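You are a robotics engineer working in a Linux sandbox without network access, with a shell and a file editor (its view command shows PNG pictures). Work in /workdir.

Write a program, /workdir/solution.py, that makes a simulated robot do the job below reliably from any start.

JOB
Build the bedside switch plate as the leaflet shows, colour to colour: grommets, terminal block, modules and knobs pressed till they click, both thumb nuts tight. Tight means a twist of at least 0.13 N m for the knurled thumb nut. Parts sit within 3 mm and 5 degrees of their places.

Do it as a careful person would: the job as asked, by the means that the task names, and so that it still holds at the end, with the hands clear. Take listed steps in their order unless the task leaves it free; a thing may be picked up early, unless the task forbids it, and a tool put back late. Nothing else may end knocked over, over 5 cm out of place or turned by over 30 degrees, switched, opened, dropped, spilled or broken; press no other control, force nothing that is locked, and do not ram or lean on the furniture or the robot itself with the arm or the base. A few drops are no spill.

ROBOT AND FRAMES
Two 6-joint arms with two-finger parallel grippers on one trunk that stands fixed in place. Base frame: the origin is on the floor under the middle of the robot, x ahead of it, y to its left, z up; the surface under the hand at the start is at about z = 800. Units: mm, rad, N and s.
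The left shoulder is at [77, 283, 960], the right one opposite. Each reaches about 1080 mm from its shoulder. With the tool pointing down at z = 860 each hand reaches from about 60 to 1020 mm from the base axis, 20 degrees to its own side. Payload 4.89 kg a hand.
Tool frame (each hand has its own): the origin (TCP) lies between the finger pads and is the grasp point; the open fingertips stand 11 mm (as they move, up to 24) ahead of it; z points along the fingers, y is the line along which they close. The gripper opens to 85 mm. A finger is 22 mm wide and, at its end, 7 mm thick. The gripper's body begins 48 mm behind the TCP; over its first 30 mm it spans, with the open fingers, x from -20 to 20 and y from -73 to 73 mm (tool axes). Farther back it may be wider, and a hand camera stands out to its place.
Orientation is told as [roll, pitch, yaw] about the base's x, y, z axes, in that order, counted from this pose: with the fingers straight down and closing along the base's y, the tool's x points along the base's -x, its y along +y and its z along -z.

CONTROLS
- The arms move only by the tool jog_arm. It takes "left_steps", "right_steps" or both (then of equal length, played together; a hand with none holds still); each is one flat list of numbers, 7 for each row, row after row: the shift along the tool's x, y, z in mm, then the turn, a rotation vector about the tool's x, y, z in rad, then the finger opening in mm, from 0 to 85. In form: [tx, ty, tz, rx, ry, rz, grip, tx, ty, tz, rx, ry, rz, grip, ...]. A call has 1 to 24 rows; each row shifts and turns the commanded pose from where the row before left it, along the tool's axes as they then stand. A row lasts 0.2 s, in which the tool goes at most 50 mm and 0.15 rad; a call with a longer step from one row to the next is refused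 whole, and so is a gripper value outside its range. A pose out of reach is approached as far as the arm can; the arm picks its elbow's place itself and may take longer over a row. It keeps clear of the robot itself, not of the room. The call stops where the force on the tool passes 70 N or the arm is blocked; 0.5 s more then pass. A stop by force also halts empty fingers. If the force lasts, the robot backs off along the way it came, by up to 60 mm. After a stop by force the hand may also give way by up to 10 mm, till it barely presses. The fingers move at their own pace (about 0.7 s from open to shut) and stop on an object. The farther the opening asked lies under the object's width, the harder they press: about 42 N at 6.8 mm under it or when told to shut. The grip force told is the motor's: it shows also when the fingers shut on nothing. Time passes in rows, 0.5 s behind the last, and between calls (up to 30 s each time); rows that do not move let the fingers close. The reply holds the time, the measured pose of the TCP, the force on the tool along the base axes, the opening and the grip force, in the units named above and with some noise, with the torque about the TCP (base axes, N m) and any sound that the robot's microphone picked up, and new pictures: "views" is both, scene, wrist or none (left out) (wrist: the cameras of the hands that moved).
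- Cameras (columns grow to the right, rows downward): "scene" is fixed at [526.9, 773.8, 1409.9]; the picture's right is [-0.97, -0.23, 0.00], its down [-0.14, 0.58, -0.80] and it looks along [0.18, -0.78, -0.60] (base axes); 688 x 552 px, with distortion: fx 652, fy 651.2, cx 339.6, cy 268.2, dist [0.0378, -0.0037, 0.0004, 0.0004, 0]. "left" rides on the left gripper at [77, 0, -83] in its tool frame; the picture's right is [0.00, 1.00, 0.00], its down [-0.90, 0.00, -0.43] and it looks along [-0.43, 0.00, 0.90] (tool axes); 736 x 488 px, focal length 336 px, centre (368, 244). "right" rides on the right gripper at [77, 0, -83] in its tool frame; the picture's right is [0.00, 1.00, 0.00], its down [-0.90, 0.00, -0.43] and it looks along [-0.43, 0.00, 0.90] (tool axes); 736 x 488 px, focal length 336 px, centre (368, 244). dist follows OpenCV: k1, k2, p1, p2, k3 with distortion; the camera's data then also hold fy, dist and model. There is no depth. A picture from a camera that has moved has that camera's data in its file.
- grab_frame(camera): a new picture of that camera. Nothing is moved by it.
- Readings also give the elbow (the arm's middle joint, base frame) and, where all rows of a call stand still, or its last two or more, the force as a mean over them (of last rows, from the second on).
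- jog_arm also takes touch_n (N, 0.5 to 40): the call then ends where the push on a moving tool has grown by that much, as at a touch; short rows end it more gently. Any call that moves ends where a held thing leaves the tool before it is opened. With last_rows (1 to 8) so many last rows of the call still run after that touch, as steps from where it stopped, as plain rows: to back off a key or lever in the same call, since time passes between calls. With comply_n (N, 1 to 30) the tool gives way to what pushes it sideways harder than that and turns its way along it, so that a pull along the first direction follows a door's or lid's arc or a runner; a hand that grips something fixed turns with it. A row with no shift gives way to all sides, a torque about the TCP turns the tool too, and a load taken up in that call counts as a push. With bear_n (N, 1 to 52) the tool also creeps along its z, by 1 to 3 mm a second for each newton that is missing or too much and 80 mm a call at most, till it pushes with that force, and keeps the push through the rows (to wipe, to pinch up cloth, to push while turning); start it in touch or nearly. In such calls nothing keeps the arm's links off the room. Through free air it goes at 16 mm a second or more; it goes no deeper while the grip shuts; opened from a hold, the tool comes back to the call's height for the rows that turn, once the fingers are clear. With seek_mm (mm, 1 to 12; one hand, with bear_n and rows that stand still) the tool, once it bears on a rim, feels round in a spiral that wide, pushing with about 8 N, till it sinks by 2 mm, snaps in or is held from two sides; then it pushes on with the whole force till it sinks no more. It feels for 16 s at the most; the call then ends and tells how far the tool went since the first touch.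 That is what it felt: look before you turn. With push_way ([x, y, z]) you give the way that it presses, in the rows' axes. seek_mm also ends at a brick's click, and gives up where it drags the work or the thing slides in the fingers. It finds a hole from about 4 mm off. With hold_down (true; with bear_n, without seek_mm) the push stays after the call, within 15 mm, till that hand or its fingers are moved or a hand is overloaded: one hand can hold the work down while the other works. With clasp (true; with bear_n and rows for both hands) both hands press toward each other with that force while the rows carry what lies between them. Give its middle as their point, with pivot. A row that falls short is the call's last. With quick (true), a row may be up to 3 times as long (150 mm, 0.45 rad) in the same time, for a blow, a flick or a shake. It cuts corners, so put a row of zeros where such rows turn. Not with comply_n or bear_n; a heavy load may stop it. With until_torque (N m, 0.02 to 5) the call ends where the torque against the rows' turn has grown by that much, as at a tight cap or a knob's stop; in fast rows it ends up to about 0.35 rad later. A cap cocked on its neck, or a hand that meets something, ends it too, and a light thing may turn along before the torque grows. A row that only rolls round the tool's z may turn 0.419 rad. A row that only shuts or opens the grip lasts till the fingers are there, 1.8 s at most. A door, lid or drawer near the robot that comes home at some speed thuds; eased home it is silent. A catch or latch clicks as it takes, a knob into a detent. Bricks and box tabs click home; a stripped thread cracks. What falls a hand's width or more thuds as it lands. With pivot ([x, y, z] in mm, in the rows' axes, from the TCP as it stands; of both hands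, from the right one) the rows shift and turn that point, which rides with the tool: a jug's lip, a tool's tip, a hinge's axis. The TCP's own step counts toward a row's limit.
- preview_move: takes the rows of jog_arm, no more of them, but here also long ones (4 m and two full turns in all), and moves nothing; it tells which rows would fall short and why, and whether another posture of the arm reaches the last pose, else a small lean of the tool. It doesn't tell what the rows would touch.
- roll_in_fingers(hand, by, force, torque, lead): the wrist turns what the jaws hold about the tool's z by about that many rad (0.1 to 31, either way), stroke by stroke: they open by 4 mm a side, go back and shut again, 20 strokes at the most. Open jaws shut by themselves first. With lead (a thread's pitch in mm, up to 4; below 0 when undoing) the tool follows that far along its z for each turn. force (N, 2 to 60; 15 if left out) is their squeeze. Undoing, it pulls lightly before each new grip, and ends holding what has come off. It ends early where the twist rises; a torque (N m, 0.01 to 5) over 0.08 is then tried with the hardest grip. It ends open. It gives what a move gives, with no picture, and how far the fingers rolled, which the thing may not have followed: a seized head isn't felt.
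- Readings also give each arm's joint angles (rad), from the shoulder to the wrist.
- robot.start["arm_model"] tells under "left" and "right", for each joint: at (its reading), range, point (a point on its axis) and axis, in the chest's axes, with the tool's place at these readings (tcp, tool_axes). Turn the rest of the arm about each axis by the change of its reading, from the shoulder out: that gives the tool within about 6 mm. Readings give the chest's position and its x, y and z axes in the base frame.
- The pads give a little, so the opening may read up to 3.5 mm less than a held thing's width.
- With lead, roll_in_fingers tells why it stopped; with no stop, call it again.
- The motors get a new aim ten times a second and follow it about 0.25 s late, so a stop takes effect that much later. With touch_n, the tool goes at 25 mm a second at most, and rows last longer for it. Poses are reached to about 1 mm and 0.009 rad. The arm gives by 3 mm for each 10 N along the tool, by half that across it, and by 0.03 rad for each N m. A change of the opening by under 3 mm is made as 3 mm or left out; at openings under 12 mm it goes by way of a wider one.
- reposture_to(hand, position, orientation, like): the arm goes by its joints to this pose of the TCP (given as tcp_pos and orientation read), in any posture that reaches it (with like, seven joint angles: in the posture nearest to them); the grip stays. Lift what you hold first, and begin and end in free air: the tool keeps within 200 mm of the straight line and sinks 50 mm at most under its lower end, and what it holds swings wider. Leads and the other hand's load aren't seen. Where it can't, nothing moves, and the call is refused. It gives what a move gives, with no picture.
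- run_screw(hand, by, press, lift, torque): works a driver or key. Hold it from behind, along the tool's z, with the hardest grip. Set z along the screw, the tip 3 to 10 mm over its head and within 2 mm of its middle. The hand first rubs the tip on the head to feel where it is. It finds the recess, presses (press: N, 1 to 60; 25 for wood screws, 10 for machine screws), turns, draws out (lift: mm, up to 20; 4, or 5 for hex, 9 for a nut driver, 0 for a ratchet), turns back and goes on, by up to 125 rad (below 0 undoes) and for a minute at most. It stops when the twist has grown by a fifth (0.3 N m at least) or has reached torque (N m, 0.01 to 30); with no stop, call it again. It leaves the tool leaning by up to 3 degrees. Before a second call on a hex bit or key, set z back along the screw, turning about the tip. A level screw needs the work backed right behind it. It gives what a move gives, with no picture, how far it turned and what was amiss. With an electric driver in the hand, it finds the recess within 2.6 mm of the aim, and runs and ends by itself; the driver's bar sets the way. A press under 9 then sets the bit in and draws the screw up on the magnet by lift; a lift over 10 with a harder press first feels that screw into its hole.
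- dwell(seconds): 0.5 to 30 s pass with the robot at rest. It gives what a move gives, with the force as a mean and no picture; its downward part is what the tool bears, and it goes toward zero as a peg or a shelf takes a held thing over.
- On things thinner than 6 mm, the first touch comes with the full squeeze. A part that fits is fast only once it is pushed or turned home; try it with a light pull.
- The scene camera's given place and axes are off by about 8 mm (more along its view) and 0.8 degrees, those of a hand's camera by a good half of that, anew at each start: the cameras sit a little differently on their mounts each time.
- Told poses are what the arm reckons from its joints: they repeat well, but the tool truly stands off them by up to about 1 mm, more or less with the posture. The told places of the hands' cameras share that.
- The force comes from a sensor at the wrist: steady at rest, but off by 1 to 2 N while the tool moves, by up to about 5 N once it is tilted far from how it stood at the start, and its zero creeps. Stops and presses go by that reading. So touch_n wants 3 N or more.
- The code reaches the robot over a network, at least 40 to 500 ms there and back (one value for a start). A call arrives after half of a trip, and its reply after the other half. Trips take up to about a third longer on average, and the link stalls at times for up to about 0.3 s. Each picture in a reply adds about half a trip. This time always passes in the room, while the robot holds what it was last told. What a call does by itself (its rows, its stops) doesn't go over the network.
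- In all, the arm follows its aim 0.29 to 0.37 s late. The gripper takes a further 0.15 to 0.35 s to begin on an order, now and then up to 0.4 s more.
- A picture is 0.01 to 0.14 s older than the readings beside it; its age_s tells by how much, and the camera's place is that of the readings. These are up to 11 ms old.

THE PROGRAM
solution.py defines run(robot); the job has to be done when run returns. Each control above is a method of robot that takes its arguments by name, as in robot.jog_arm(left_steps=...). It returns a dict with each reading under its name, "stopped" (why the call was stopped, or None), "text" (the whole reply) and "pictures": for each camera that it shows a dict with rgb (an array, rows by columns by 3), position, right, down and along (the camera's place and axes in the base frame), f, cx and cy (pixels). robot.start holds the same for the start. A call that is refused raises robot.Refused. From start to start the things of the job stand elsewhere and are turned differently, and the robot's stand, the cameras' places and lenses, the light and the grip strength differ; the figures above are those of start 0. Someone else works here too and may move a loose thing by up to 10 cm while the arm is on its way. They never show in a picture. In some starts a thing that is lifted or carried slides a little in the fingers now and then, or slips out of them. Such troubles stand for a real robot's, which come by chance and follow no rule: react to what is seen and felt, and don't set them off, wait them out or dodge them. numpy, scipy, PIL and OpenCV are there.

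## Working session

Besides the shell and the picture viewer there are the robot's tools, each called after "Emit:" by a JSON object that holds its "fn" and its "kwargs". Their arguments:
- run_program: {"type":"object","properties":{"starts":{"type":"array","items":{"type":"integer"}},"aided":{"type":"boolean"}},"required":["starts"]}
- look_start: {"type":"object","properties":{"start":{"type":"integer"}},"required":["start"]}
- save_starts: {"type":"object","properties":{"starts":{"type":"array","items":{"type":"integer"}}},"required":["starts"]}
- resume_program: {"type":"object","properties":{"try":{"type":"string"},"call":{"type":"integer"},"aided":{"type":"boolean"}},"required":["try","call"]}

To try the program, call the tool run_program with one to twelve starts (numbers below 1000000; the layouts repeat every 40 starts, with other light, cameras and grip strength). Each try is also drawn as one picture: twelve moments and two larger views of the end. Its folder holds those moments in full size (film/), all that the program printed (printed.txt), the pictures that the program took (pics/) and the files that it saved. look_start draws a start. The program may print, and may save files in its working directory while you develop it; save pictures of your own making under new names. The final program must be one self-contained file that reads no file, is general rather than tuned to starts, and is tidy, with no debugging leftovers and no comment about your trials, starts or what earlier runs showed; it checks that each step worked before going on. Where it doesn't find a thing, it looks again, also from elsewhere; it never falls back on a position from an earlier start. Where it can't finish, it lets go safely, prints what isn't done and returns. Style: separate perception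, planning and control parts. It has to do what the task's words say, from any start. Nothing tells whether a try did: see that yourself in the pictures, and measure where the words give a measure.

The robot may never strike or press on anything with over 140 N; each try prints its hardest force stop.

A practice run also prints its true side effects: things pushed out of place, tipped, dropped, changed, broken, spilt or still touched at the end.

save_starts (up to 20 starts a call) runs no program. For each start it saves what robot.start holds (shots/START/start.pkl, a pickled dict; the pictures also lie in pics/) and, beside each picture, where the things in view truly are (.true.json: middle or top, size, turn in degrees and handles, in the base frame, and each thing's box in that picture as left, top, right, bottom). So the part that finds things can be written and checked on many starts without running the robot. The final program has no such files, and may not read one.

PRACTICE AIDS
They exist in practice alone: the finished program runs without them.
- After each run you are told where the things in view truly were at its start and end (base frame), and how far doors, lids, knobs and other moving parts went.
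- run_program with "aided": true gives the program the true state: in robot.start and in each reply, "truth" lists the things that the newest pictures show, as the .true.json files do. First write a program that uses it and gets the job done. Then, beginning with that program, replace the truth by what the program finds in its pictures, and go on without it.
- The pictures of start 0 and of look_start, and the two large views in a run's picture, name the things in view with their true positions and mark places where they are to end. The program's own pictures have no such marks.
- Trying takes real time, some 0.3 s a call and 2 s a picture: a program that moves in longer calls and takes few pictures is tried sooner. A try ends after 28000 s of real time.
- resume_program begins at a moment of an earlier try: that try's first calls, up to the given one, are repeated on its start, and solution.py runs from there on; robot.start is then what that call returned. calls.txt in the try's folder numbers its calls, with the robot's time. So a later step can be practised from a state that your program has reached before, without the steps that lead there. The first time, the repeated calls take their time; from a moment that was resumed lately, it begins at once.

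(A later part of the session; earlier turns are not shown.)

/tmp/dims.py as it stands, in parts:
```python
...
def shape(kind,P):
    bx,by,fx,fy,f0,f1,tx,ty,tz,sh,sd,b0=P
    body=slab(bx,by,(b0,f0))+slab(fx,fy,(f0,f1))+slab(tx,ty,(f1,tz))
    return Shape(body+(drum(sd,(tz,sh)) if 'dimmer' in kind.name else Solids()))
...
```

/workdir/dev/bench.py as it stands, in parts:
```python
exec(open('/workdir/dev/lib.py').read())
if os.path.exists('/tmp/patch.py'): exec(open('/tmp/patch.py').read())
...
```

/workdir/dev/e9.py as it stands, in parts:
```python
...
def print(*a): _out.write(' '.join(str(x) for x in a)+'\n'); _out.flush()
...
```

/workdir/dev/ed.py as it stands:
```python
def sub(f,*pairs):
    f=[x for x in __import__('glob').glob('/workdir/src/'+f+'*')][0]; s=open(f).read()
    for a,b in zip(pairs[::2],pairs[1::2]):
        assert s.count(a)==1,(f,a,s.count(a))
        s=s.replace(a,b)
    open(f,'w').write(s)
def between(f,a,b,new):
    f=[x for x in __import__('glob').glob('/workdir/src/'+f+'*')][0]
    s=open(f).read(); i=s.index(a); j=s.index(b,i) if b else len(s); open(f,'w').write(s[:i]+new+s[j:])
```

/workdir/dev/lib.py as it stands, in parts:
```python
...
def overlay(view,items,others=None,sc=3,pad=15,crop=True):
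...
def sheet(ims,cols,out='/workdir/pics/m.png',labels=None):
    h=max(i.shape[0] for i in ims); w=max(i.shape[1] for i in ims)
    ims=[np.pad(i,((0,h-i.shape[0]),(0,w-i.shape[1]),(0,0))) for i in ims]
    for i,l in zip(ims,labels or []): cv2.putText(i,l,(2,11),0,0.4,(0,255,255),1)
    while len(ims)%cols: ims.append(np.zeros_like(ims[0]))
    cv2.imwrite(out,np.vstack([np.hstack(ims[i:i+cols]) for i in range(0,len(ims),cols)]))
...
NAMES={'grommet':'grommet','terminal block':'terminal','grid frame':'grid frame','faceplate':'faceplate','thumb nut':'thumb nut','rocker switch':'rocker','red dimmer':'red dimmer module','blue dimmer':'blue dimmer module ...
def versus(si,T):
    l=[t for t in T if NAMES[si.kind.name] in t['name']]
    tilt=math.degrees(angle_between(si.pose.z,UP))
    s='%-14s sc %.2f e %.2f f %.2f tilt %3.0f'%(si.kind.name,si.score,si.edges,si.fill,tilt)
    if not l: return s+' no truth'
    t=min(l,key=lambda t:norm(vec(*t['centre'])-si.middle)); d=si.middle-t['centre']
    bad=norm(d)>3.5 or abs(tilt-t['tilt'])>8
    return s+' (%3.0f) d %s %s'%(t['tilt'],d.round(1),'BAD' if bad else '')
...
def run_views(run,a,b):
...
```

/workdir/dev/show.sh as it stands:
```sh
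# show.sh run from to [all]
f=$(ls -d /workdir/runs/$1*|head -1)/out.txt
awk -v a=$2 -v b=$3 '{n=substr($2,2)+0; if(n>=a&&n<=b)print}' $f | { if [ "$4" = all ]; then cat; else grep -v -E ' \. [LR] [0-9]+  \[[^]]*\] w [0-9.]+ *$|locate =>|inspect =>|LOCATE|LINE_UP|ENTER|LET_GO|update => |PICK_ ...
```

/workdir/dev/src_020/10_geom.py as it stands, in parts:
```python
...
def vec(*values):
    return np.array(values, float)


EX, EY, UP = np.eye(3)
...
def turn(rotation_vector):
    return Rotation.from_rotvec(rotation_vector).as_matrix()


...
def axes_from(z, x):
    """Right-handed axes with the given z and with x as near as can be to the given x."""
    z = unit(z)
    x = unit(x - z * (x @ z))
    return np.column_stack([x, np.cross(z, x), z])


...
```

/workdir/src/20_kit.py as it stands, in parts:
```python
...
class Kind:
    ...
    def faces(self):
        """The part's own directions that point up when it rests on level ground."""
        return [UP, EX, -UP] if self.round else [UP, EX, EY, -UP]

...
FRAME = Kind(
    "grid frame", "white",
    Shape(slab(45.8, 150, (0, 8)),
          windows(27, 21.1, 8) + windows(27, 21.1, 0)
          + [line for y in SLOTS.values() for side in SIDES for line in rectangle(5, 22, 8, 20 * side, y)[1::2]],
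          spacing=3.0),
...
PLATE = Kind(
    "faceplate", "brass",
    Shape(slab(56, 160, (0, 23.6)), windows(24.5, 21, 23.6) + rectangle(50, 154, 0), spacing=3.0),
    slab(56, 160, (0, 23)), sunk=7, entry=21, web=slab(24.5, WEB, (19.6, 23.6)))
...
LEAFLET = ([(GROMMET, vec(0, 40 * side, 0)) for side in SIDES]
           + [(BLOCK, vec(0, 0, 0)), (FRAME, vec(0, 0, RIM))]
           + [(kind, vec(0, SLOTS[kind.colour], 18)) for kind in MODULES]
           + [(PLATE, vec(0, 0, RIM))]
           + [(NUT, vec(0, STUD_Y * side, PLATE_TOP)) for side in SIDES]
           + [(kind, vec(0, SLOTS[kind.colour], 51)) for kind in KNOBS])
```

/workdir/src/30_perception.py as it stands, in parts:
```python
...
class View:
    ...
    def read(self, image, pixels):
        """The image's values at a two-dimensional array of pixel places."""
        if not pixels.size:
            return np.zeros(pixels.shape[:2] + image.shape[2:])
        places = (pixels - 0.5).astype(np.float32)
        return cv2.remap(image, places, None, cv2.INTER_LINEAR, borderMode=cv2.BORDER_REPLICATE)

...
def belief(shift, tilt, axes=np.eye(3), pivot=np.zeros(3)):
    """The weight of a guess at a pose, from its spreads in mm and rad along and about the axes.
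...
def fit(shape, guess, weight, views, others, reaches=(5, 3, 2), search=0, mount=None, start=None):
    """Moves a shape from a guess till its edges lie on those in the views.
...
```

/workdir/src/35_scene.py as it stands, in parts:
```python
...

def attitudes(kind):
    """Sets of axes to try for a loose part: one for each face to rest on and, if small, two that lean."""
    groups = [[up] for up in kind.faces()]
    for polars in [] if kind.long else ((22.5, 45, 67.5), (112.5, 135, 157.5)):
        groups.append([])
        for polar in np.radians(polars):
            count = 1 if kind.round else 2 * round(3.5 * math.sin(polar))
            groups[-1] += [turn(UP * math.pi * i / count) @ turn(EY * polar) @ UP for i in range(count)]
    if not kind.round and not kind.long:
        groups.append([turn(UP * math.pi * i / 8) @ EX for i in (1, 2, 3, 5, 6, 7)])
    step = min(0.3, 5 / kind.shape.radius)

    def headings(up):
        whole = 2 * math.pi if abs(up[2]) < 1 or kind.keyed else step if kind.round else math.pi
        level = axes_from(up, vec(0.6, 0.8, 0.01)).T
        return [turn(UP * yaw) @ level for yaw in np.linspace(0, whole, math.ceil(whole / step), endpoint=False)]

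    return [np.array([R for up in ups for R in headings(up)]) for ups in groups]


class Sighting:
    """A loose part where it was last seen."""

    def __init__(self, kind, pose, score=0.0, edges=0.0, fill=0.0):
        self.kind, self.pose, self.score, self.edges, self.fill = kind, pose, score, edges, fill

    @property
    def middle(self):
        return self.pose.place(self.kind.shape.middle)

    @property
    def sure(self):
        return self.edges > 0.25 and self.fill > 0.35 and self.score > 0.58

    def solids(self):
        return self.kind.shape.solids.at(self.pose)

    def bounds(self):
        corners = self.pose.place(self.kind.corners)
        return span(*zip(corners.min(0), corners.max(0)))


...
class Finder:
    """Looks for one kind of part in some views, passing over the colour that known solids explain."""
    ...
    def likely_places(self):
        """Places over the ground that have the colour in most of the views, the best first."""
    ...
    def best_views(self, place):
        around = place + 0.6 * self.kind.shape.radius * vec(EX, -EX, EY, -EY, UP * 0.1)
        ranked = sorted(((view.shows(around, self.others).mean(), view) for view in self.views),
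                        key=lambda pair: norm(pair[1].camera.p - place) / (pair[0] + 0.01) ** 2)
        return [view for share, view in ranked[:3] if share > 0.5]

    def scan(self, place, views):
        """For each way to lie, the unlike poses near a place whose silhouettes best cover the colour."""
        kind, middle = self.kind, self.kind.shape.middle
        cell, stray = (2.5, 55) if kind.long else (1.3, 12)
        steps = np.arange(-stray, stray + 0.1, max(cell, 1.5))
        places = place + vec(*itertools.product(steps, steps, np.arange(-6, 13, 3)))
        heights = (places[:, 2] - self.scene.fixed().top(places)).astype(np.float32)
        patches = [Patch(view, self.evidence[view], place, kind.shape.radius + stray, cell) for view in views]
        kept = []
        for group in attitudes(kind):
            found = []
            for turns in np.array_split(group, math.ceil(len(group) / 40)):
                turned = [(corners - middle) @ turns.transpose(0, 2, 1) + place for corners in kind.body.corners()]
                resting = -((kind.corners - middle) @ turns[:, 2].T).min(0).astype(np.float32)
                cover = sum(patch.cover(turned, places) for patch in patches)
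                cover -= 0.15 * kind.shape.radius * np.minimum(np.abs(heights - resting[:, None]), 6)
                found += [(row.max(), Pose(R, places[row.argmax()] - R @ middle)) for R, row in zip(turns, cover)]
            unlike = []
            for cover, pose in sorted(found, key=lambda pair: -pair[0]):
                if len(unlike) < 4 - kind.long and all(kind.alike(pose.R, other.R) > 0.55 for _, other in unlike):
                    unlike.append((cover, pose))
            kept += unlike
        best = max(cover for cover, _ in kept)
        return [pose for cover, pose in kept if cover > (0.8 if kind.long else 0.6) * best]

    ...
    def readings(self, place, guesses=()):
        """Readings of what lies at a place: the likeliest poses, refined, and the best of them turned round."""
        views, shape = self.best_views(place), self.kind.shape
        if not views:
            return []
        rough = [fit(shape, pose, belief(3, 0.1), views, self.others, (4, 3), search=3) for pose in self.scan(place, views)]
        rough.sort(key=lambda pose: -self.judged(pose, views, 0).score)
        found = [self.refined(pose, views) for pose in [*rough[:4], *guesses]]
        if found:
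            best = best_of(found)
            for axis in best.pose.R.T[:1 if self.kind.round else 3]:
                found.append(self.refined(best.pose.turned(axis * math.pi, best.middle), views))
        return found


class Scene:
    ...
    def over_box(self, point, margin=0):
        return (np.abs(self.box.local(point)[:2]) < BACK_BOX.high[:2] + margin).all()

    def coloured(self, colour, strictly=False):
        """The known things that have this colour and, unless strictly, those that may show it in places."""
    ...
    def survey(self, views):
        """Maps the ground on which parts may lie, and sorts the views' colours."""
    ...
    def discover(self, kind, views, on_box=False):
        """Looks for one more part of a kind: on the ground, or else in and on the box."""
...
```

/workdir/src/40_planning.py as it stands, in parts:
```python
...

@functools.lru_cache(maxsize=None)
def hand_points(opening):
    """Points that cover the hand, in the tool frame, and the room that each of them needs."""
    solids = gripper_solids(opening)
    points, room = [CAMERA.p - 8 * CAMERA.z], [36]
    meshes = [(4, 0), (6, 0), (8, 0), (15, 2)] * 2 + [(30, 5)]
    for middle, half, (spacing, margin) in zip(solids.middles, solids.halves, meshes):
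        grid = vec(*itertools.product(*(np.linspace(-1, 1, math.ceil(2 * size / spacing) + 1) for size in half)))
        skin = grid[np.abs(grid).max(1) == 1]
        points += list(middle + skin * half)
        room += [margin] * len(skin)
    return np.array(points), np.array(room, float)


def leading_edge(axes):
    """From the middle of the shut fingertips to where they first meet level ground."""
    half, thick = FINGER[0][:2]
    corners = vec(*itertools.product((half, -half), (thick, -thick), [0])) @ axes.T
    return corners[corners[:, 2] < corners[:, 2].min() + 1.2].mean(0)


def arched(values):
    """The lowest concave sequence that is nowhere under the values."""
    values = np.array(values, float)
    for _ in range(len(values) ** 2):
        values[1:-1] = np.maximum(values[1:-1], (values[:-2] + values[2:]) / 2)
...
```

```bash
cd /workdir; cp -r src dev/src_024; cat > dev/perch.py <<'EOF'
exec(open('/workdir/dev/lib.py').read())
CASES=[('024_start43',184,186,FRAME),('024_start43',188,192,FRAME),('024_start43',194,198,FRAME),('024_start43',238,244,FRAME),('024_start43',300,306,FRAME),
('023_start62',157,159,FRAME),('023_start62',162,165,FRAME),
('024_start47',577,582,PLATE),('024_start47',584,588,PLATE),('024_start47',650,656,PLATE),
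('024_start52',608,610,PLATE),('024_start52',612,617,PLATE),('024_start52',619,623,PLATE),('024_start52',686,692,PLATE),
('024_start45',661,663,PLATE),('024_start45',665,670,PLATE),('024_start45',672,674,PLATE)]
ims=[];labs=[]
sel=[int(a) for a in sys.argv[1:]] or range(len(CASES))
for i in sel:
    run,a,b,kind=CASES[i]
    sc,V=run_views(run,a,b)
    sc.fitted=LEAFLET[:[k for k,_ in LEAFLET].index(kind)]
    sc.loose=[s for s in sc.loose if s.kind is not kind]
    T=[t for v in V for t in v.truth or [] if 'tilt' in t]
    for on in ((False,True) if kind is FRAME else (True,)):
        t0=time.time(); n=len(sc.loose); sc.discover(kind,V,on)
        s=sc.loose.pop() if len(sc.loose)>n else None
        print(i,run,a,len(V),on,'%.1fs'%(time.time()-t0),versus(s,T) if s else None, [(t['centre'],t['tilt']) for t in T if NAMES[kind.name] in t['name']][:1],flush=True)
        if s: ims.append(overlay(V[0],[(kind.shape,s.pose)],sc=380)); labs.append('%d %s'%(i,on))
if ims: sheet(ims,5,labels=labs)
EOF
export OMP_NUM_THREADS=1; python3 dev/perch.py
```

```text
0 024_start43 184 2 False 0.1s None [([756.0, 3.0, 875.0], 37)]
0 024_start43 184 2 True 0.9s None [([756.0, 3.0, 875.0], 37)]
1 024_start43 188 3 False 0.1s None [([756.0, 3.0, 875.0], 37)]
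1 024_start43 188 3 True 1.3s None [([756.0, 3.0, 875.0], 37)]
2 024_start43 194 3 False 0.6s None [([756.0, 3.0, 875.0], 37)]
2 024_start43 194 3 True 1.0s grid frame     sc 0.63 e 0.42 f 0.81 tilt 155 ( 37) d [ 0.7 -0.9 -1.2] BAD [([756.0, 3.0, 875.0], 37)]
3 024_start43 238 4 False 0.2s None [([756.0, 3.0, 875.0], 37)]
3 024_start43 238 4 True 0.1s None [([756.0, 3.0, 875.0], 37)]
4 024_start43 300 4 False 0.2s None [([756.0, 3.0, 875.0], 37)]
4 024_start43 300 4 True 0.6s None [([756.0, 3.0, 875.0], 37)]
5 023_start62 157 2 False 1.0s grid frame     sc 0.59 e 0.41 f 0.66 tilt   0 (  0) d [  8.8  21.3 -27. ] BAD [([842.0, 112.0, 862.0], 0)]
5 023_start62 157 2 True 0.9s grid frame     sc 1.31 e 0.82 f 0.81 tilt   0 (  0) d [0.7 0.6 0.9]  [([842.0, 112.0, 862.0], 0)]
6 023_start62 162 2 False 1.0s None [([842.0, 112.0, 862.0], 0)]
6 023_start62 162 2 True 0.1s None [([842.0, 112.0, 862.0], 0)]
7 024_start47 577 3 True 1.2s faceplate      sc 0.65 e 0.30 f 0.68 tilt   7 ( 50) d [ 0.2 -2.5 -0.3] BAD [([822.0, 28.0, 880.0], 50)]
8 024_start47 584 3 True 1.1s faceplate      sc 0.67 e 0.29 f 0.73 tilt   6 ( 50) d [ 0.8 -2.4  1.3] BAD [([822.0, 28.0, 880.0], 50)]
9 024_start47 650 4 True 0.2s None [([822.0, 28.0, 880.0], 50)]
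10 024_start52 608 2 True 0.4s faceplate      sc 0.72 e 0.38 f 0.92 tilt   3 ( 48) d [  1.1  24.2 -34.1] BAD [([822.0, 128.0, 880.0], 48)]
11 024_start52 612 3 True 1.0s faceplate      sc 0.68 e 0.32 f 0.71 tilt   5 ( 48) d [-0.5  0.5 -1.8] BAD [([822.0, 128.0, 880.0], 48)]
12 024_start52 619 3 True 1.0s faceplate      sc 0.77 e 0.39 f 0.71 tilt   7 ( 48) d [ 0.5  0.5 -0.5] BAD [([822.0, 128.0, 880.0], 48)]
13 024_start52 686 4 True 0.2s None [([822.0, 128.0, 880.0], 48)]
14 024_start45 661 2 True 0.5s faceplate      sc 1.16 e 0.78 f 0.77 tilt  19 ( 20) d [-0.5 -0.   0.2]  [([758.0, 14.0, 882.0], 20)]
15 024_start45 665 3 True 0.6s None [([758.0, 14.0, 882.0], 20)]
16 024_start45 672 2 True 0.8s faceplate      sc 0.62 e 0.31 f 0.67 tilt  10 ( 20) d [1.3 0.1 2. ] BAD [([758.0, 14.0, 882.0], 20)]
```

```bash
cd /workdir; cat > /tmp/e1.py <<'EOF'
exec(open('/workdir/dev/ed.py').read())
between('35','def attitudes(kind):','class Sighting:','''@functools.lru_cache(maxsize=None)
def attitudes(kind):
    """Sets of axes to try for a loose part: one for each face to rest on, and some in which it leans."""
    groups = [[up] for up in kind.faces()]
    if kind.long:
        groups += [[turn(EY * roll) @ turn(EX * pitch) @ UP for roll in rolls for pitch in (0, 0.25, 0.5)]
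                   for rolls in ((-0.3, 0, 0.3), (-0.6, 0.6), (-0.95, 0.95))]
    else:
        for polars in np.radians([(22.5, 45, 67.5), (112.5, 135, 157.5)]):
            counts = [1 if kind.round else 2 * round(3.5 * math.sin(polar)) for polar in polars]
            groups.append([turn(UP * math.pi * i / count) @ turn(EY * polar) @ UP
                           for polar, count in zip(polars, counts) for i in range(count)])
        if not kind.round:
            groups.append([turn(UP * math.pi * i / 8) @ EX for i in (1, 2, 3, 5, 6, 7)])
    step = min(0.3, 7 / kind.shape.radius if kind.long else 5 / kind.shape.radius)

    def headings(up):
        whole = 2 * math.pi if abs(up[2]) < 1 or kind.keyed else step if kind.round else math.pi
        level = axes_from(up, vec(0.6, 0.8, 0.01)).T
        return [turn(UP * yaw) @ level for yaw in np.linspace(0, whole, math.ceil(whole / step), endpoint=False)]

    return [np.array([R for up in ups for R in headings(up)]) for ups in groups]


''')
sub('35','cell, stray = (2.5, 55) if kind.long else (1.3, 12)','cell, stray = (3.5, 55) if kind.long else (1.3, 12)',
'''        rough = [fit(shape, pose, belief(3, 0.1), views, self.others, (4, 3), search=3) for pose in self.scan(place, views)]
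''','''        rises = (0, 20, 40) if self.kind.long and self.scene.over_box(place, 40) else [0]
        rough = [fit(shape, pose, belief(3, 0.1), views, self.others, (4, 3), search=3)
                 for rise in rises for pose in self.scan(place + UP * rise, views)]
''')
EOF
python3 /tmp/e1.py; export OMP_NUM_THREADS=1; python3 dev/perch.py
```

```text
0 024_start43 184 2 False 0.1s None [([756.0, 3.0, 875.0], 37)]
0 024_start43 184 2 True 2.2s grid frame     sc 1.09 e 0.72 f 0.79 tilt  38 ( 37) d [ 1.4 -1.3  1.7]  [([756.0, 3.0, 875.0], 37)]
1 024_start43 188 3 False 0.1s None [([756.0, 3.0, 875.0], 37)]
1 024_start43 188 3 True 3.7s grid frame     sc 1.05 e 0.70 f 0.81 tilt  38 ( 37) d [ 1.4 -1.1  2.1]  [([756.0, 3.0, 875.0], 37)]
2 024_start43 194 3 False 1.0s None [([756.0, 3.0, 875.0], 37)]
2 024_start43 194 3 True 3.5s grid frame     sc 0.92 e 0.61 f 0.82 tilt  37 ( 37) d [ 1.8 -1.   1. ]  [([756.0, 3.0, 875.0], 37)]
3 024_start43 238 4 False 0.2s None [([756.0, 3.0, 875.0], 37)]
3 024_start43 238 4 True 0.1s None [([756.0, 3.0, 875.0], 37)]
4 024_start43 300 4 False 0.1s None [([756.0, 3.0, 875.0], 37)]
4 024_start43 300 4 True 1.5s None [([756.0, 3.0, 875.0], 37)]
5 023_start62 157 2 False 1.5s grid frame     sc 0.82 e 0.52 f 0.73 tilt  22 (  0) d [ 14.5  16.3 -28. ] BAD [([842.0, 112.0, 862.0], 0)]
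5 023_start62 157 2 True 2.7s grid frame     sc 1.31 e 0.82 f 0.81 tilt   0 (  0) d [0.7 0.6 0.9]  [([842.0, 112.0, 862.0], 0)]
6 023_start62 162 2 False 1.9s None [([842.0, 112.0, 862.0], 0)]
6 023_start62 162 2 True 0.1s None [([842.0, 112.0, 862.0], 0)]
7 024_start47 577 3 True 2.3s faceplate      sc 1.13 e 0.72 f 0.83 tilt  50 ( 50) d [ 0.2 -2.3 -0. ]  [([822.0, 28.0, 880.0], 50)]
8 024_start47 584 3 True 2.0s faceplate      sc 1.13 e 0.71 f 0.88 tilt  50 ( 50) d [ 0.1 -2.3 -0.3]  [([822.0, 28.0, 880.0], 50)]
9 024_start47 650 4 True 0.2s None [([822.0, 28.0, 880.0], 50)]
10 024_start52 608 2 True 1.3s faceplate      sc 0.76 e 0.38 f 0.92 tilt   2 ( 48) d [  1.6  16.8 -34. ] BAD [([822.0, 128.0, 880.0], 48)]
11 024_start52 612 3 True 2.3s faceplate      sc 1.08 e 0.68 f 0.83 tilt  48 ( 48) d [0.  0.3 0.4]  [([822.0, 128.0, 880.0], 48)]
12 024_start52 619 3 True 2.3s faceplate      sc 1.04 e 0.64 f 0.82 tilt  48 ( 48) d [ 0.5  0.6 -0. ]  [([822.0, 128.0, 880.0], 48)]
13 024_start52 686 4 True 0.2s None [([822.0, 128.0, 880.0], 48)]
14 024_start45 661 2 True 2.1s faceplate      sc 1.16 e 0.78 f 0.77 tilt  19 ( 20) d [-0.5 -0.   0.2]  [([758.0, 14.0, 882.0], 20)]
15 024_start45 665 3 True 2.1s faceplate      sc 0.78 e 0.48 f 0.78 tilt  19 ( 20) d [ 0.3  7.1 -0.7] BAD [([758.0, 14.0, 882.0], 20)]
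16 024_start45 672 2 True 1.8s None [([758.0, 14.0, 882.0], 20)]
```

```bash
cd /workdir; cat > /tmp/p2.py <<'EOF'
src=open('/workdir/dev/perch.py').read().split('ims=[]')[0]; exec(src)
ims=[];labs=[]
for i in (3,4,6,9,10,13,15,16):
    run,a,b,kind=CASES[i]
    sc,V=run_views(run,a,b)
    sc.fitted=LEAFLET[:[k for k,_ in LEAFLET].index(kind)]
    sc.loose=[s for s in sc.loose if s.kind is not kind]
    sc.survey(V); f=Finder(sc,kind,V,sc.coloured(kind.colour,True))
    print(i,sc.box.p,[(p.round().tolist(),len(f.best_views(p)),bool(sc.over_box(p))) for p in f.likely_places()[:4]])
    for v in V[:2]:
        ims.append(cv2.resize(np.hstack([v.rgb[...,::-1],np.repeat(((f.evidence[v]+1)*127).astype(np.uint8)[...,None],3,2)]),None,fx=.5,fy=.5)); labs.append(str(i))
sheet(ims,2,labels=labs)
EOF
export OMP_NUM_THREADS=1; python3 /tmp/p2.py
```

```text
3 [751.63 -11.37 833.31] []
4 [751.63 -11.37 833.31] [([762.0, -34.0, 841.0], 1, True)]
6 [849.94  39.17 832.77] [([882.0, 71.0, 838.0], 0, True), ([895.0, -93.0, 819.0], 2, False), ([1006.0, -117.0, 807.0], 0, False)]
9 [799.87 -11.59 832.9 ] [([862.0, 3.0, 822.0], 1, False)]
10 [801.01  91.81 833.19] [([833.0, 120.0, 841.0], 1, True)]
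13 [800.75  91.11 833.19] [([830.0, 134.0, 841.0], 0, True)]
15 [750.46  -9.76 833.22] [([768.0, 82.0, 841.0], 2, True)]
16 [750.46  -9.76 833.22] [([744.0, 25.0, 894.0], 2, True), ([725.0, -140.0, 823.0], 2, False)]
```

View /workdir/pics/m.png

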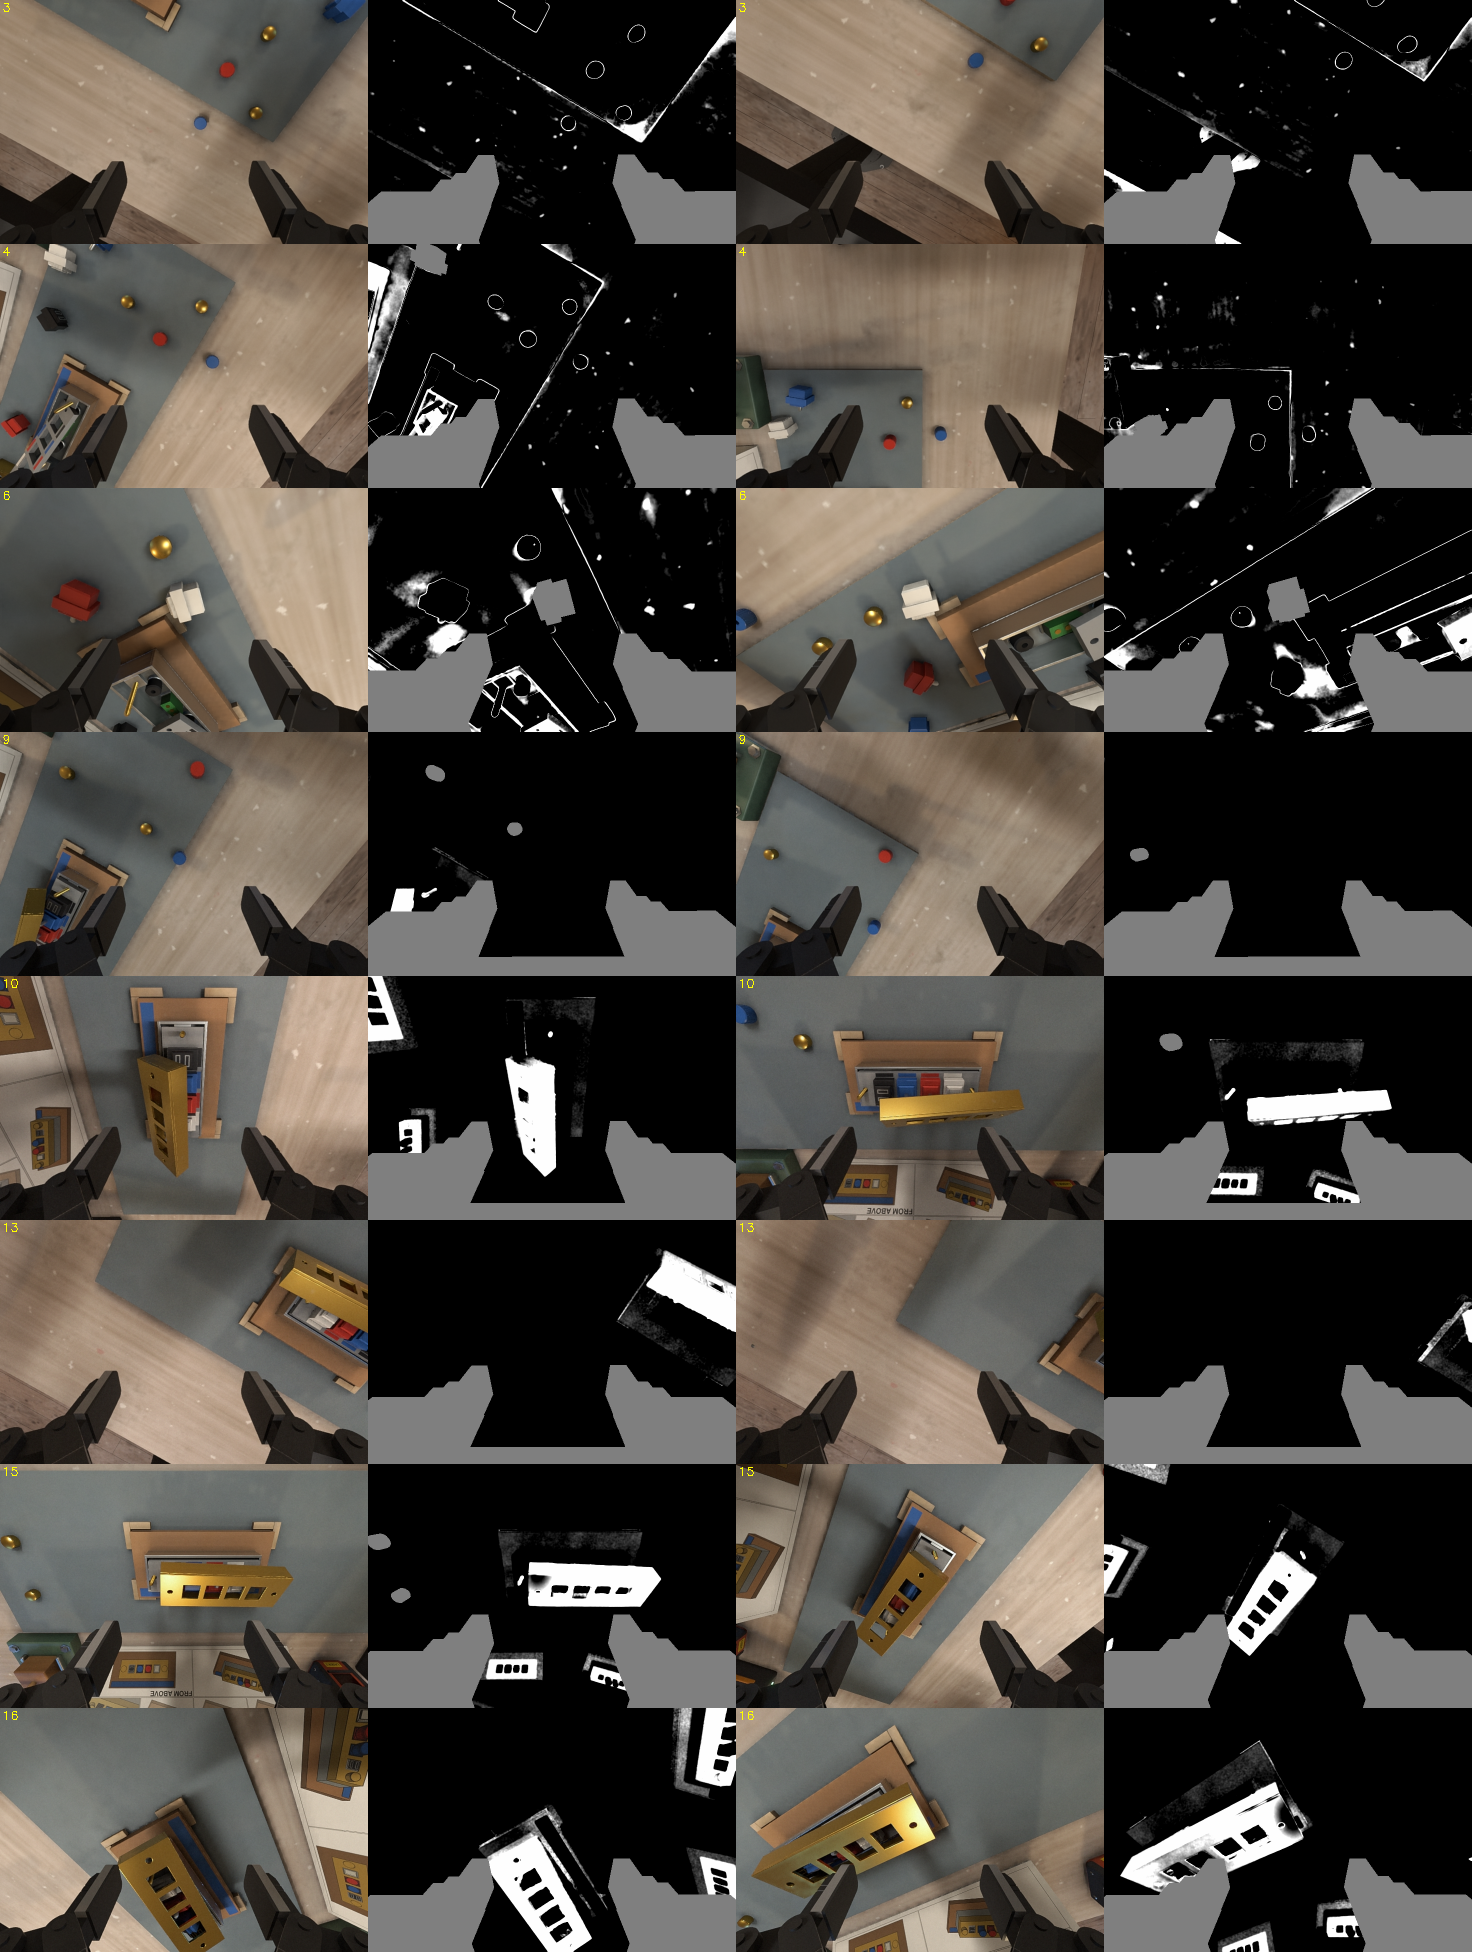

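```bash
cd /workdir; bash dev/show.sh 024_start50 112 175 | grep -v -E 'track|INSPECT|RECOVER' | head -60; echo; bash dev/show.sh 024_start60 190 260 | grep -v -E 'track|INSPECT|RECOVER' | head -50
```

```text
 256.2 #113 secure => False 
 274.5 #120 grommet [909. 291. 822.] sc 0.69 e 0.39 f 0.57 tilt 90 ( 0) d [108.3 110.4 -19.2] BAD
 274.5 #120 plan => None (1.2s)
 284.1 #124 grommet [911. 310. 811.] sc 0.59 e 0.42 f 0.75 tilt 111 ( 0) d [109.5 128.7 -30.5] BAD
 284.1 #124 plan => None (0.8s)
 284.1 #124 SLIDE grommet [911. 310. 811.] sc 0.59 e 0.42 f 0.75 tilt 111 ( 0) d [109.5 128.7 -30.5] BAD
 294.6 #127 . L 10 {'touch_n': 4.5} [910.7, 308.6, 854.7] w 0.0 | stopped in row 6 (left hand): TOUCH; the commanded pose now lies on the row's line, as far along as th
 297.0 #128 . L 7 {'bear_n': 6} [910.8, 308.6, 854.6] w 0.0 F [-0.9 -0.2 5.4] 
 298.2 #129 . L 1 [910.8, 308.6, 854.6] w 0.0 F [ 0. -0.2 2.7] 
 300.5 #130 . L 7 {'bear_n': 6} [919.1, 312.1, 854.3] w 0.0 F [-0.7 -1.7 4.3] 
 304.3 #133 plan => None (0.8s)
 312.5 #137 grommet [876. 426. 821.] sc 0.85 e 0.59 f 0.69 tilt 41 ( 0) d [ 75.4 245.2 -20.4] BAD
 312.5 #137 missing ['faceplate']
 321.1 #141 missing ['grommet']
 338.9 #148 grommet [858. 198. 822.] sc 0.74 e 0.47 f 0.56 tilt 90 ( 0) d [ 56.6 16.6 -19.1] BAD
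 338.9 #148 plan => None (1.8s)
 353.1 #155 missing ['grommet']
 372.8 #163 grommet [859. 109. 822.] sc 0.82 e 0.63 f 0.51 tilt 90 ( 83) d [ 71.4 -4.5 -21.1] BAD
 372.8 #163 plan => None (2.2s)
 387.6 #170 grommet [944. -88. 836.] sc 0.65 e 0.32 f 0.81 tilt 127 ( 83) d [ 155.6 -202.2 -6.8] BAD
 387.6 #170 plan => None (0.8s)

 356.6 #192 secure => False 
 368.4 #198 plan => None (3.4s)
 378.8 #202 terminal block [801. 22. 843.] sc 1.12 e 0.67 f 0.91 tilt 107 (107) d [-0.7 0.6 -0.6] 
 378.8 #202 plan => None (2.9s)
 378.8 #202 SLIDE terminal block [801. 22. 843.] sc 1.12 e 0.67 f 0.91 tilt 107 (107) d [-0.7 0.6 -0.6] 
 389.3 #205 . L 10 {'touch_n': 4.5} [811.1, 28.2, 876.1] w 0.0 | stopped in row 10 (left hand): TOUCH; the commanded pose now lies on the row's line, as far along as t
 391.4 #206 . L 7 {'bear_n': 6} [810.9, 28.3, 875.9] w 0.0 F [0.3 1.3 5.7] 
 394.4 #208 . L 7 {'bear_n': 6} [810.7, 38.1, 875.7] w 0.0 F [-1. 0.5 7.4] 
 395.3 #209 . L 1 [810.6, 38.4, 875.8] w 0.0 F [-0.7 -0.3 2.9] 
 396.2 #210 . L 1 [810.6, 38.3, 875.8] w 0.0 F [-0.7 0. 3. ] 
 398.5 #212 plan => None (2.8s)
 406.9 #216 terminal block [800. 20. 843.] sc 1.18 e 0.73 f 0.92 tilt 105 (106) d [-0.5 0.5 0.2] 
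 406.9 #216 plan => None (3.1s)
 406.9 #216 SLIDE terminal block [800. 20. 843.] sc 1.18 e 0.73 f 0.92 tilt 105 (106) d [-0.5 0.5 0.2] 
 418.6 #219 . L 10 {'touch_n': 4.5} [809.4, 27.6, 876.8] w 0.0 | stopped in row 10 (left hand): TOUCH; the commanded pose now lies on the row's line, as far along as t
 420.7 #220 . L 7 {'bear_n': 6} [809.9, 27.7, 876.3] w 0.0 F [1.1 1.3 6.3] 
 421.6 #221 . L 1 [809.3, 27.1, 876.7] w 0.0 F [0.6 0.4 2.6] 
 423.7 #222 . L 7 {'bear_n': 6} [808.4, 36.7, 875.6] w 0.0 F [-1.1 -0.6 6.3] 
 424.6 #223 . L 1 [808.6, 37.1, 875.7] w 0.0 F [-1.4 -0.3 4.3] 
 425.5 #224 . L 1 [808.8, 37.2, 875.6] w 0.0 F [-1.4 -0.2 4.2] 
 427.8 #226 plan => None (2.7s)
 436.2 #230 terminal block [799. 20. 843.] sc 1.21 e 0.76 f 0.93 tilt 105 (107) d [ 0. -0.2 0.2] 
 436.2 #230 plan => None (3.0s)
 436.2 #230 SLIDE terminal block [799. 20. 843.] sc 1.21 e 0.76 f 0.93 tilt 105 (107) d [ 0. -0.2 0.2] 
 447.7 #233 . L 10 {'touch_n': 4.5} [807.5, 26.1, 876.5] w 0.0 | stopped in row 10 (left hand): TOUCH; the commanded pose now lies on the row's line, as far along as t
 449.8 #234 . L 7 {'bear_n': 6} [807.3, 26.0, 876.4] w 0.0 F [0. 1.3 5.4] 
 450.7 #235 . L 1 [807.4, 26.1, 876.3] w 0.0 F [0.1 0.7 2.7] 
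 452.8 #236 . L 7 {'bear_n': 6} [806.6, 34.9, 875.7] w 0.0 F [-1.3 -1.4 7.9] 
 453.7 #237 . L 1 [806.6, 35.0, 875.8] w 0.0 F [-0.1 0.4 2.6] 
 454.6 #238 . L 1 [806.6, 35.2, 875.7] w 0.0 F [-0.4 0.3 2.8] 
 456.9 #240 plan => None (2.8s)
 465.4 #244 terminal block [799. 20. 843.] sc 1.13 e 0.69 f 0.91 tilt 104 (103) d [-0.1 0.6 0.5] 
 465.4 #244 plan => None (2.8s)
 465.4 #244 SLIDE terminal block [799. 20. 843.] sc 1.13 e 0.69 f 0.91 tilt 104 (103) d [-0.1 0.6 0.5] 
 476.5 #247 . L 10 {'touch_n': 4.5} [801.9, 25.0, 875.9] w 0.0 | stopped in row 10 (left hand): TOUCH; the commanded pose now lies on the row's line, as far along as t
 478.6 #248 . L 7 {'bear_n': 6} [801.9, 25.3, 875.7] w 0.0 F [-1.5 1.4 6. ] 
 481.6 #250 . L 7 {'bear_n': 6} [802.2, 34.3, 875.3] w 0.0 F [-1.6 -1.4 5.5] 
 485.7 #254 plan => None (2.8s)
 494.2 #258 terminal block [799. 20. 843.] sc 1.20 e 0.75 f 0.92 tilt 105 (107) d [-0.5 -0.3 0.2] 
 494.2 #258 plan => None (2.8s)
 494.2 #258 SLIDE terminal block [799. 20. 843.] sc 1.20 e 0.75 f 0.92 tilt 105 (107) d [-0.5 -0.3 0.2] 
```

```bash
cd /workdir; cat > dev/insstat.py <<'EOF'
import re,glob,collections,sys,numpy as np
S=collections.defaultdict(list); B=[]
for f in sorted(sum((glob.glob('/workdir/runs/%s_*/out.txt'%r) for r in sys.argv[1:]),[])):
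    for l in open(f):
        m=re.search(r'#(\d+) +inspect => (.*?) +\[(.*?)\] sc (\S+) e (\S+) f (\S+) tilt +(\d+)(.*)',l)
        if m:
            r=(float(m[4]),float(m[5]),float(m[6]),int(m[7]),f.split('/')[3],m[1])
            if 'BAD' in l or 'd [' not in l: B.append((m[2],)+r+(m[8].strip(),))
            else: S[m[2]].append(r)
for k,v in S.items():
    a=np.array([x[:3] for x in v]); print('%-14s n %3d'%(k,len(v)),'sc',np.percentile(a[:,0],[0,5,50]).round(2),'e',np.percentile(a[:,1],[0,5,50]).round(2),'f',np.percentile(a[:,2],[0,5,50]).round(2),sorted(v)[:2])
for b in B: print(b)
EOF
python3 dev/insstat.py 020 022 023 024
```

```text
grommet        n  81 sc [0.58 0.87 1.22] e [0.45 0.58 0.73] f [0.61 0.77 0.88] [(0.58, 0.45, 0.99, 85, '024_start50', '221'), (0.85, 0.56, 0.78, 91, '024_start50', '298')]
terminal block n  48 sc [1.07 1.11 1.32] e [0.62 0.65 0.76] f [0.67 0.72 0.76] [(1.07, 0.62, 0.92, 112, '024_start60', '370'), (1.09, 0.65, 0.88, 147, '024_start45', '140')]
grid frame     n  38 sc [1.03 1.19 1.33] e [0.67 0.74 0.8 ] f [0.55 0.57 0.78] [(1.03, 0.67, 0.58, 29, '024_start42', '223'), (1.08, 0.74, 0.57, 27, '024_start47', '215')]
rocker switch  n  85 sc [0.82 0.93 1.07] e [0.42 0.55 0.64] f [0.46 0.64 0.87] [(0.82, 0.59, 0.46, 0, '020_start1', '238'), (0.83, 0.42, 0.73, 4, '020_start14', '240')]
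red dimmer     n  79 sc [0.85 0.94 1.07] e [0.4  0.5  0.59] f [0.65 0.75 0.85] [(0.85, 0.4, 0.83, 90, '020_start14', '266'), (0.89, 0.55, 0.65, 90, '020_start9', '285')]
blue dimmer    n  63 sc [0.94 0.96 1.07] e [0.45 0.49 0.59] f [0.72 0.81 0.88] [(0.94, 0.45, 0.91, 90, '020_start8', '288'), (0.94, 0.52, 0.76, 90, '020_start9', '369')]
charger        n  60 sc [0.61 0.7  0.99] e [0.39 0.44 0.57] f [0.52 0.58 0.81] [(0.61, 0.44, 0.6, 90, '020_start6', '386'), (0.66, 0.53, 0.58, 90, '020_start8', '384')]
faceplate      n  24 sc [1.11 1.14 1.23] e [0.65 0.71 0.78] f [0.71 0.71 0.74] [(1.11, 0.65, 0.74, 0, '020_start1', '430'), (1.14, 0.73, 0.77, 5, '024_start63', '556')]
thumb nut      n  54 sc [0.99 1.05 1.19] e [0.54 0.57 0.69] f [0.65 0.7  0.76] [(0.99, 0.54, 0.86, 90, '023_start77', '434'), (0.99, 0.55, 0.7, 90, '020_start14', '583')]
red knob       n  28 sc [1.05 1.07 1.28] e [0.59 0.61 0.76] f [0.61 0.78 0.86] [(1.05, 0.59, 0.85, 90, '024_start42', '810'), (1.07, 0.62, 0.82, 90, '024_start63', '745')]
blue knob      n  30 sc [1.02 1.04 1.3 ] e [0.54 0.57 0.74] f [0.72 0.73 0.89] [(1.02, 0.62, 0.72, 90, '023_start71', '578'), (1.03, 0.58, 0.78, 90, '022_start15', '716')]
('red knob', 1.03, 0.43, 0.78, 15, '020_start1', '577', '( 90) d [-1.   0.1 -2.4] BAD')
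('red knob', 1.02, 0.45, 0.73, 17, '020_start1', '597', '( 90) d [ 2.  -0.6 -2.7] BAD')
('red knob', 0.99, 0.4, 0.74, 13, '020_start1', '613', '( 90) d [ 1.3  0.4 -0.5] BAD')
('thumb nut', 0.91, 0.38, 0.7, 20, '020_start14', '568', '( 90) d [ 1.6  0.1 -1.5] BAD')
('thumb nut', 0.93, 0.41, 0.6, 7, '020_start9', '624', '( 88) d [1.  0.4 1.6] BAD')
('thumb nut', 1.03, 0.4, 0.73, 0, '020_start9', '638', '( 88) d [ 2.7 -0.3 -1.1] BAD')
('thumb nut', 1.02, 0.45, 0.71, 7, '020_start9', '651', '( 90) d [ 2.9 -0.2  0.3] BAD')
('grommet', 0.59, 0.42, 0.75, 111, '024_start50', '124', '(  0) d [109.5 128.7 -30.5] BAD')
('grommet', 0.81, 0.47, 0.87, 154, '024_start50', '237', '( 43) d [-0.2 -0.1  4.2] BAD')
('grommet', 0.73, 0.4, 0.92, 69, '024_start50', '251', '( 56) d [ 1.1 -0.2  2.5] BAD')
('terminal block', 1.02, 0.56, 0.94, 165, '024_start60', '272', '(108) d [-0.4 -0.3 -0.7] BAD')
('terminal block', 1.02, 0.57, 0.93, 165, '024_start60', '286', '(108) d [ 0.1 -0.4 -0.2] BAD')
('terminal block', 1.05, 0.6, 0.93, 165, '024_start60', '300', '(108) d [-0.7 -0.3  0.4] BAD')
```

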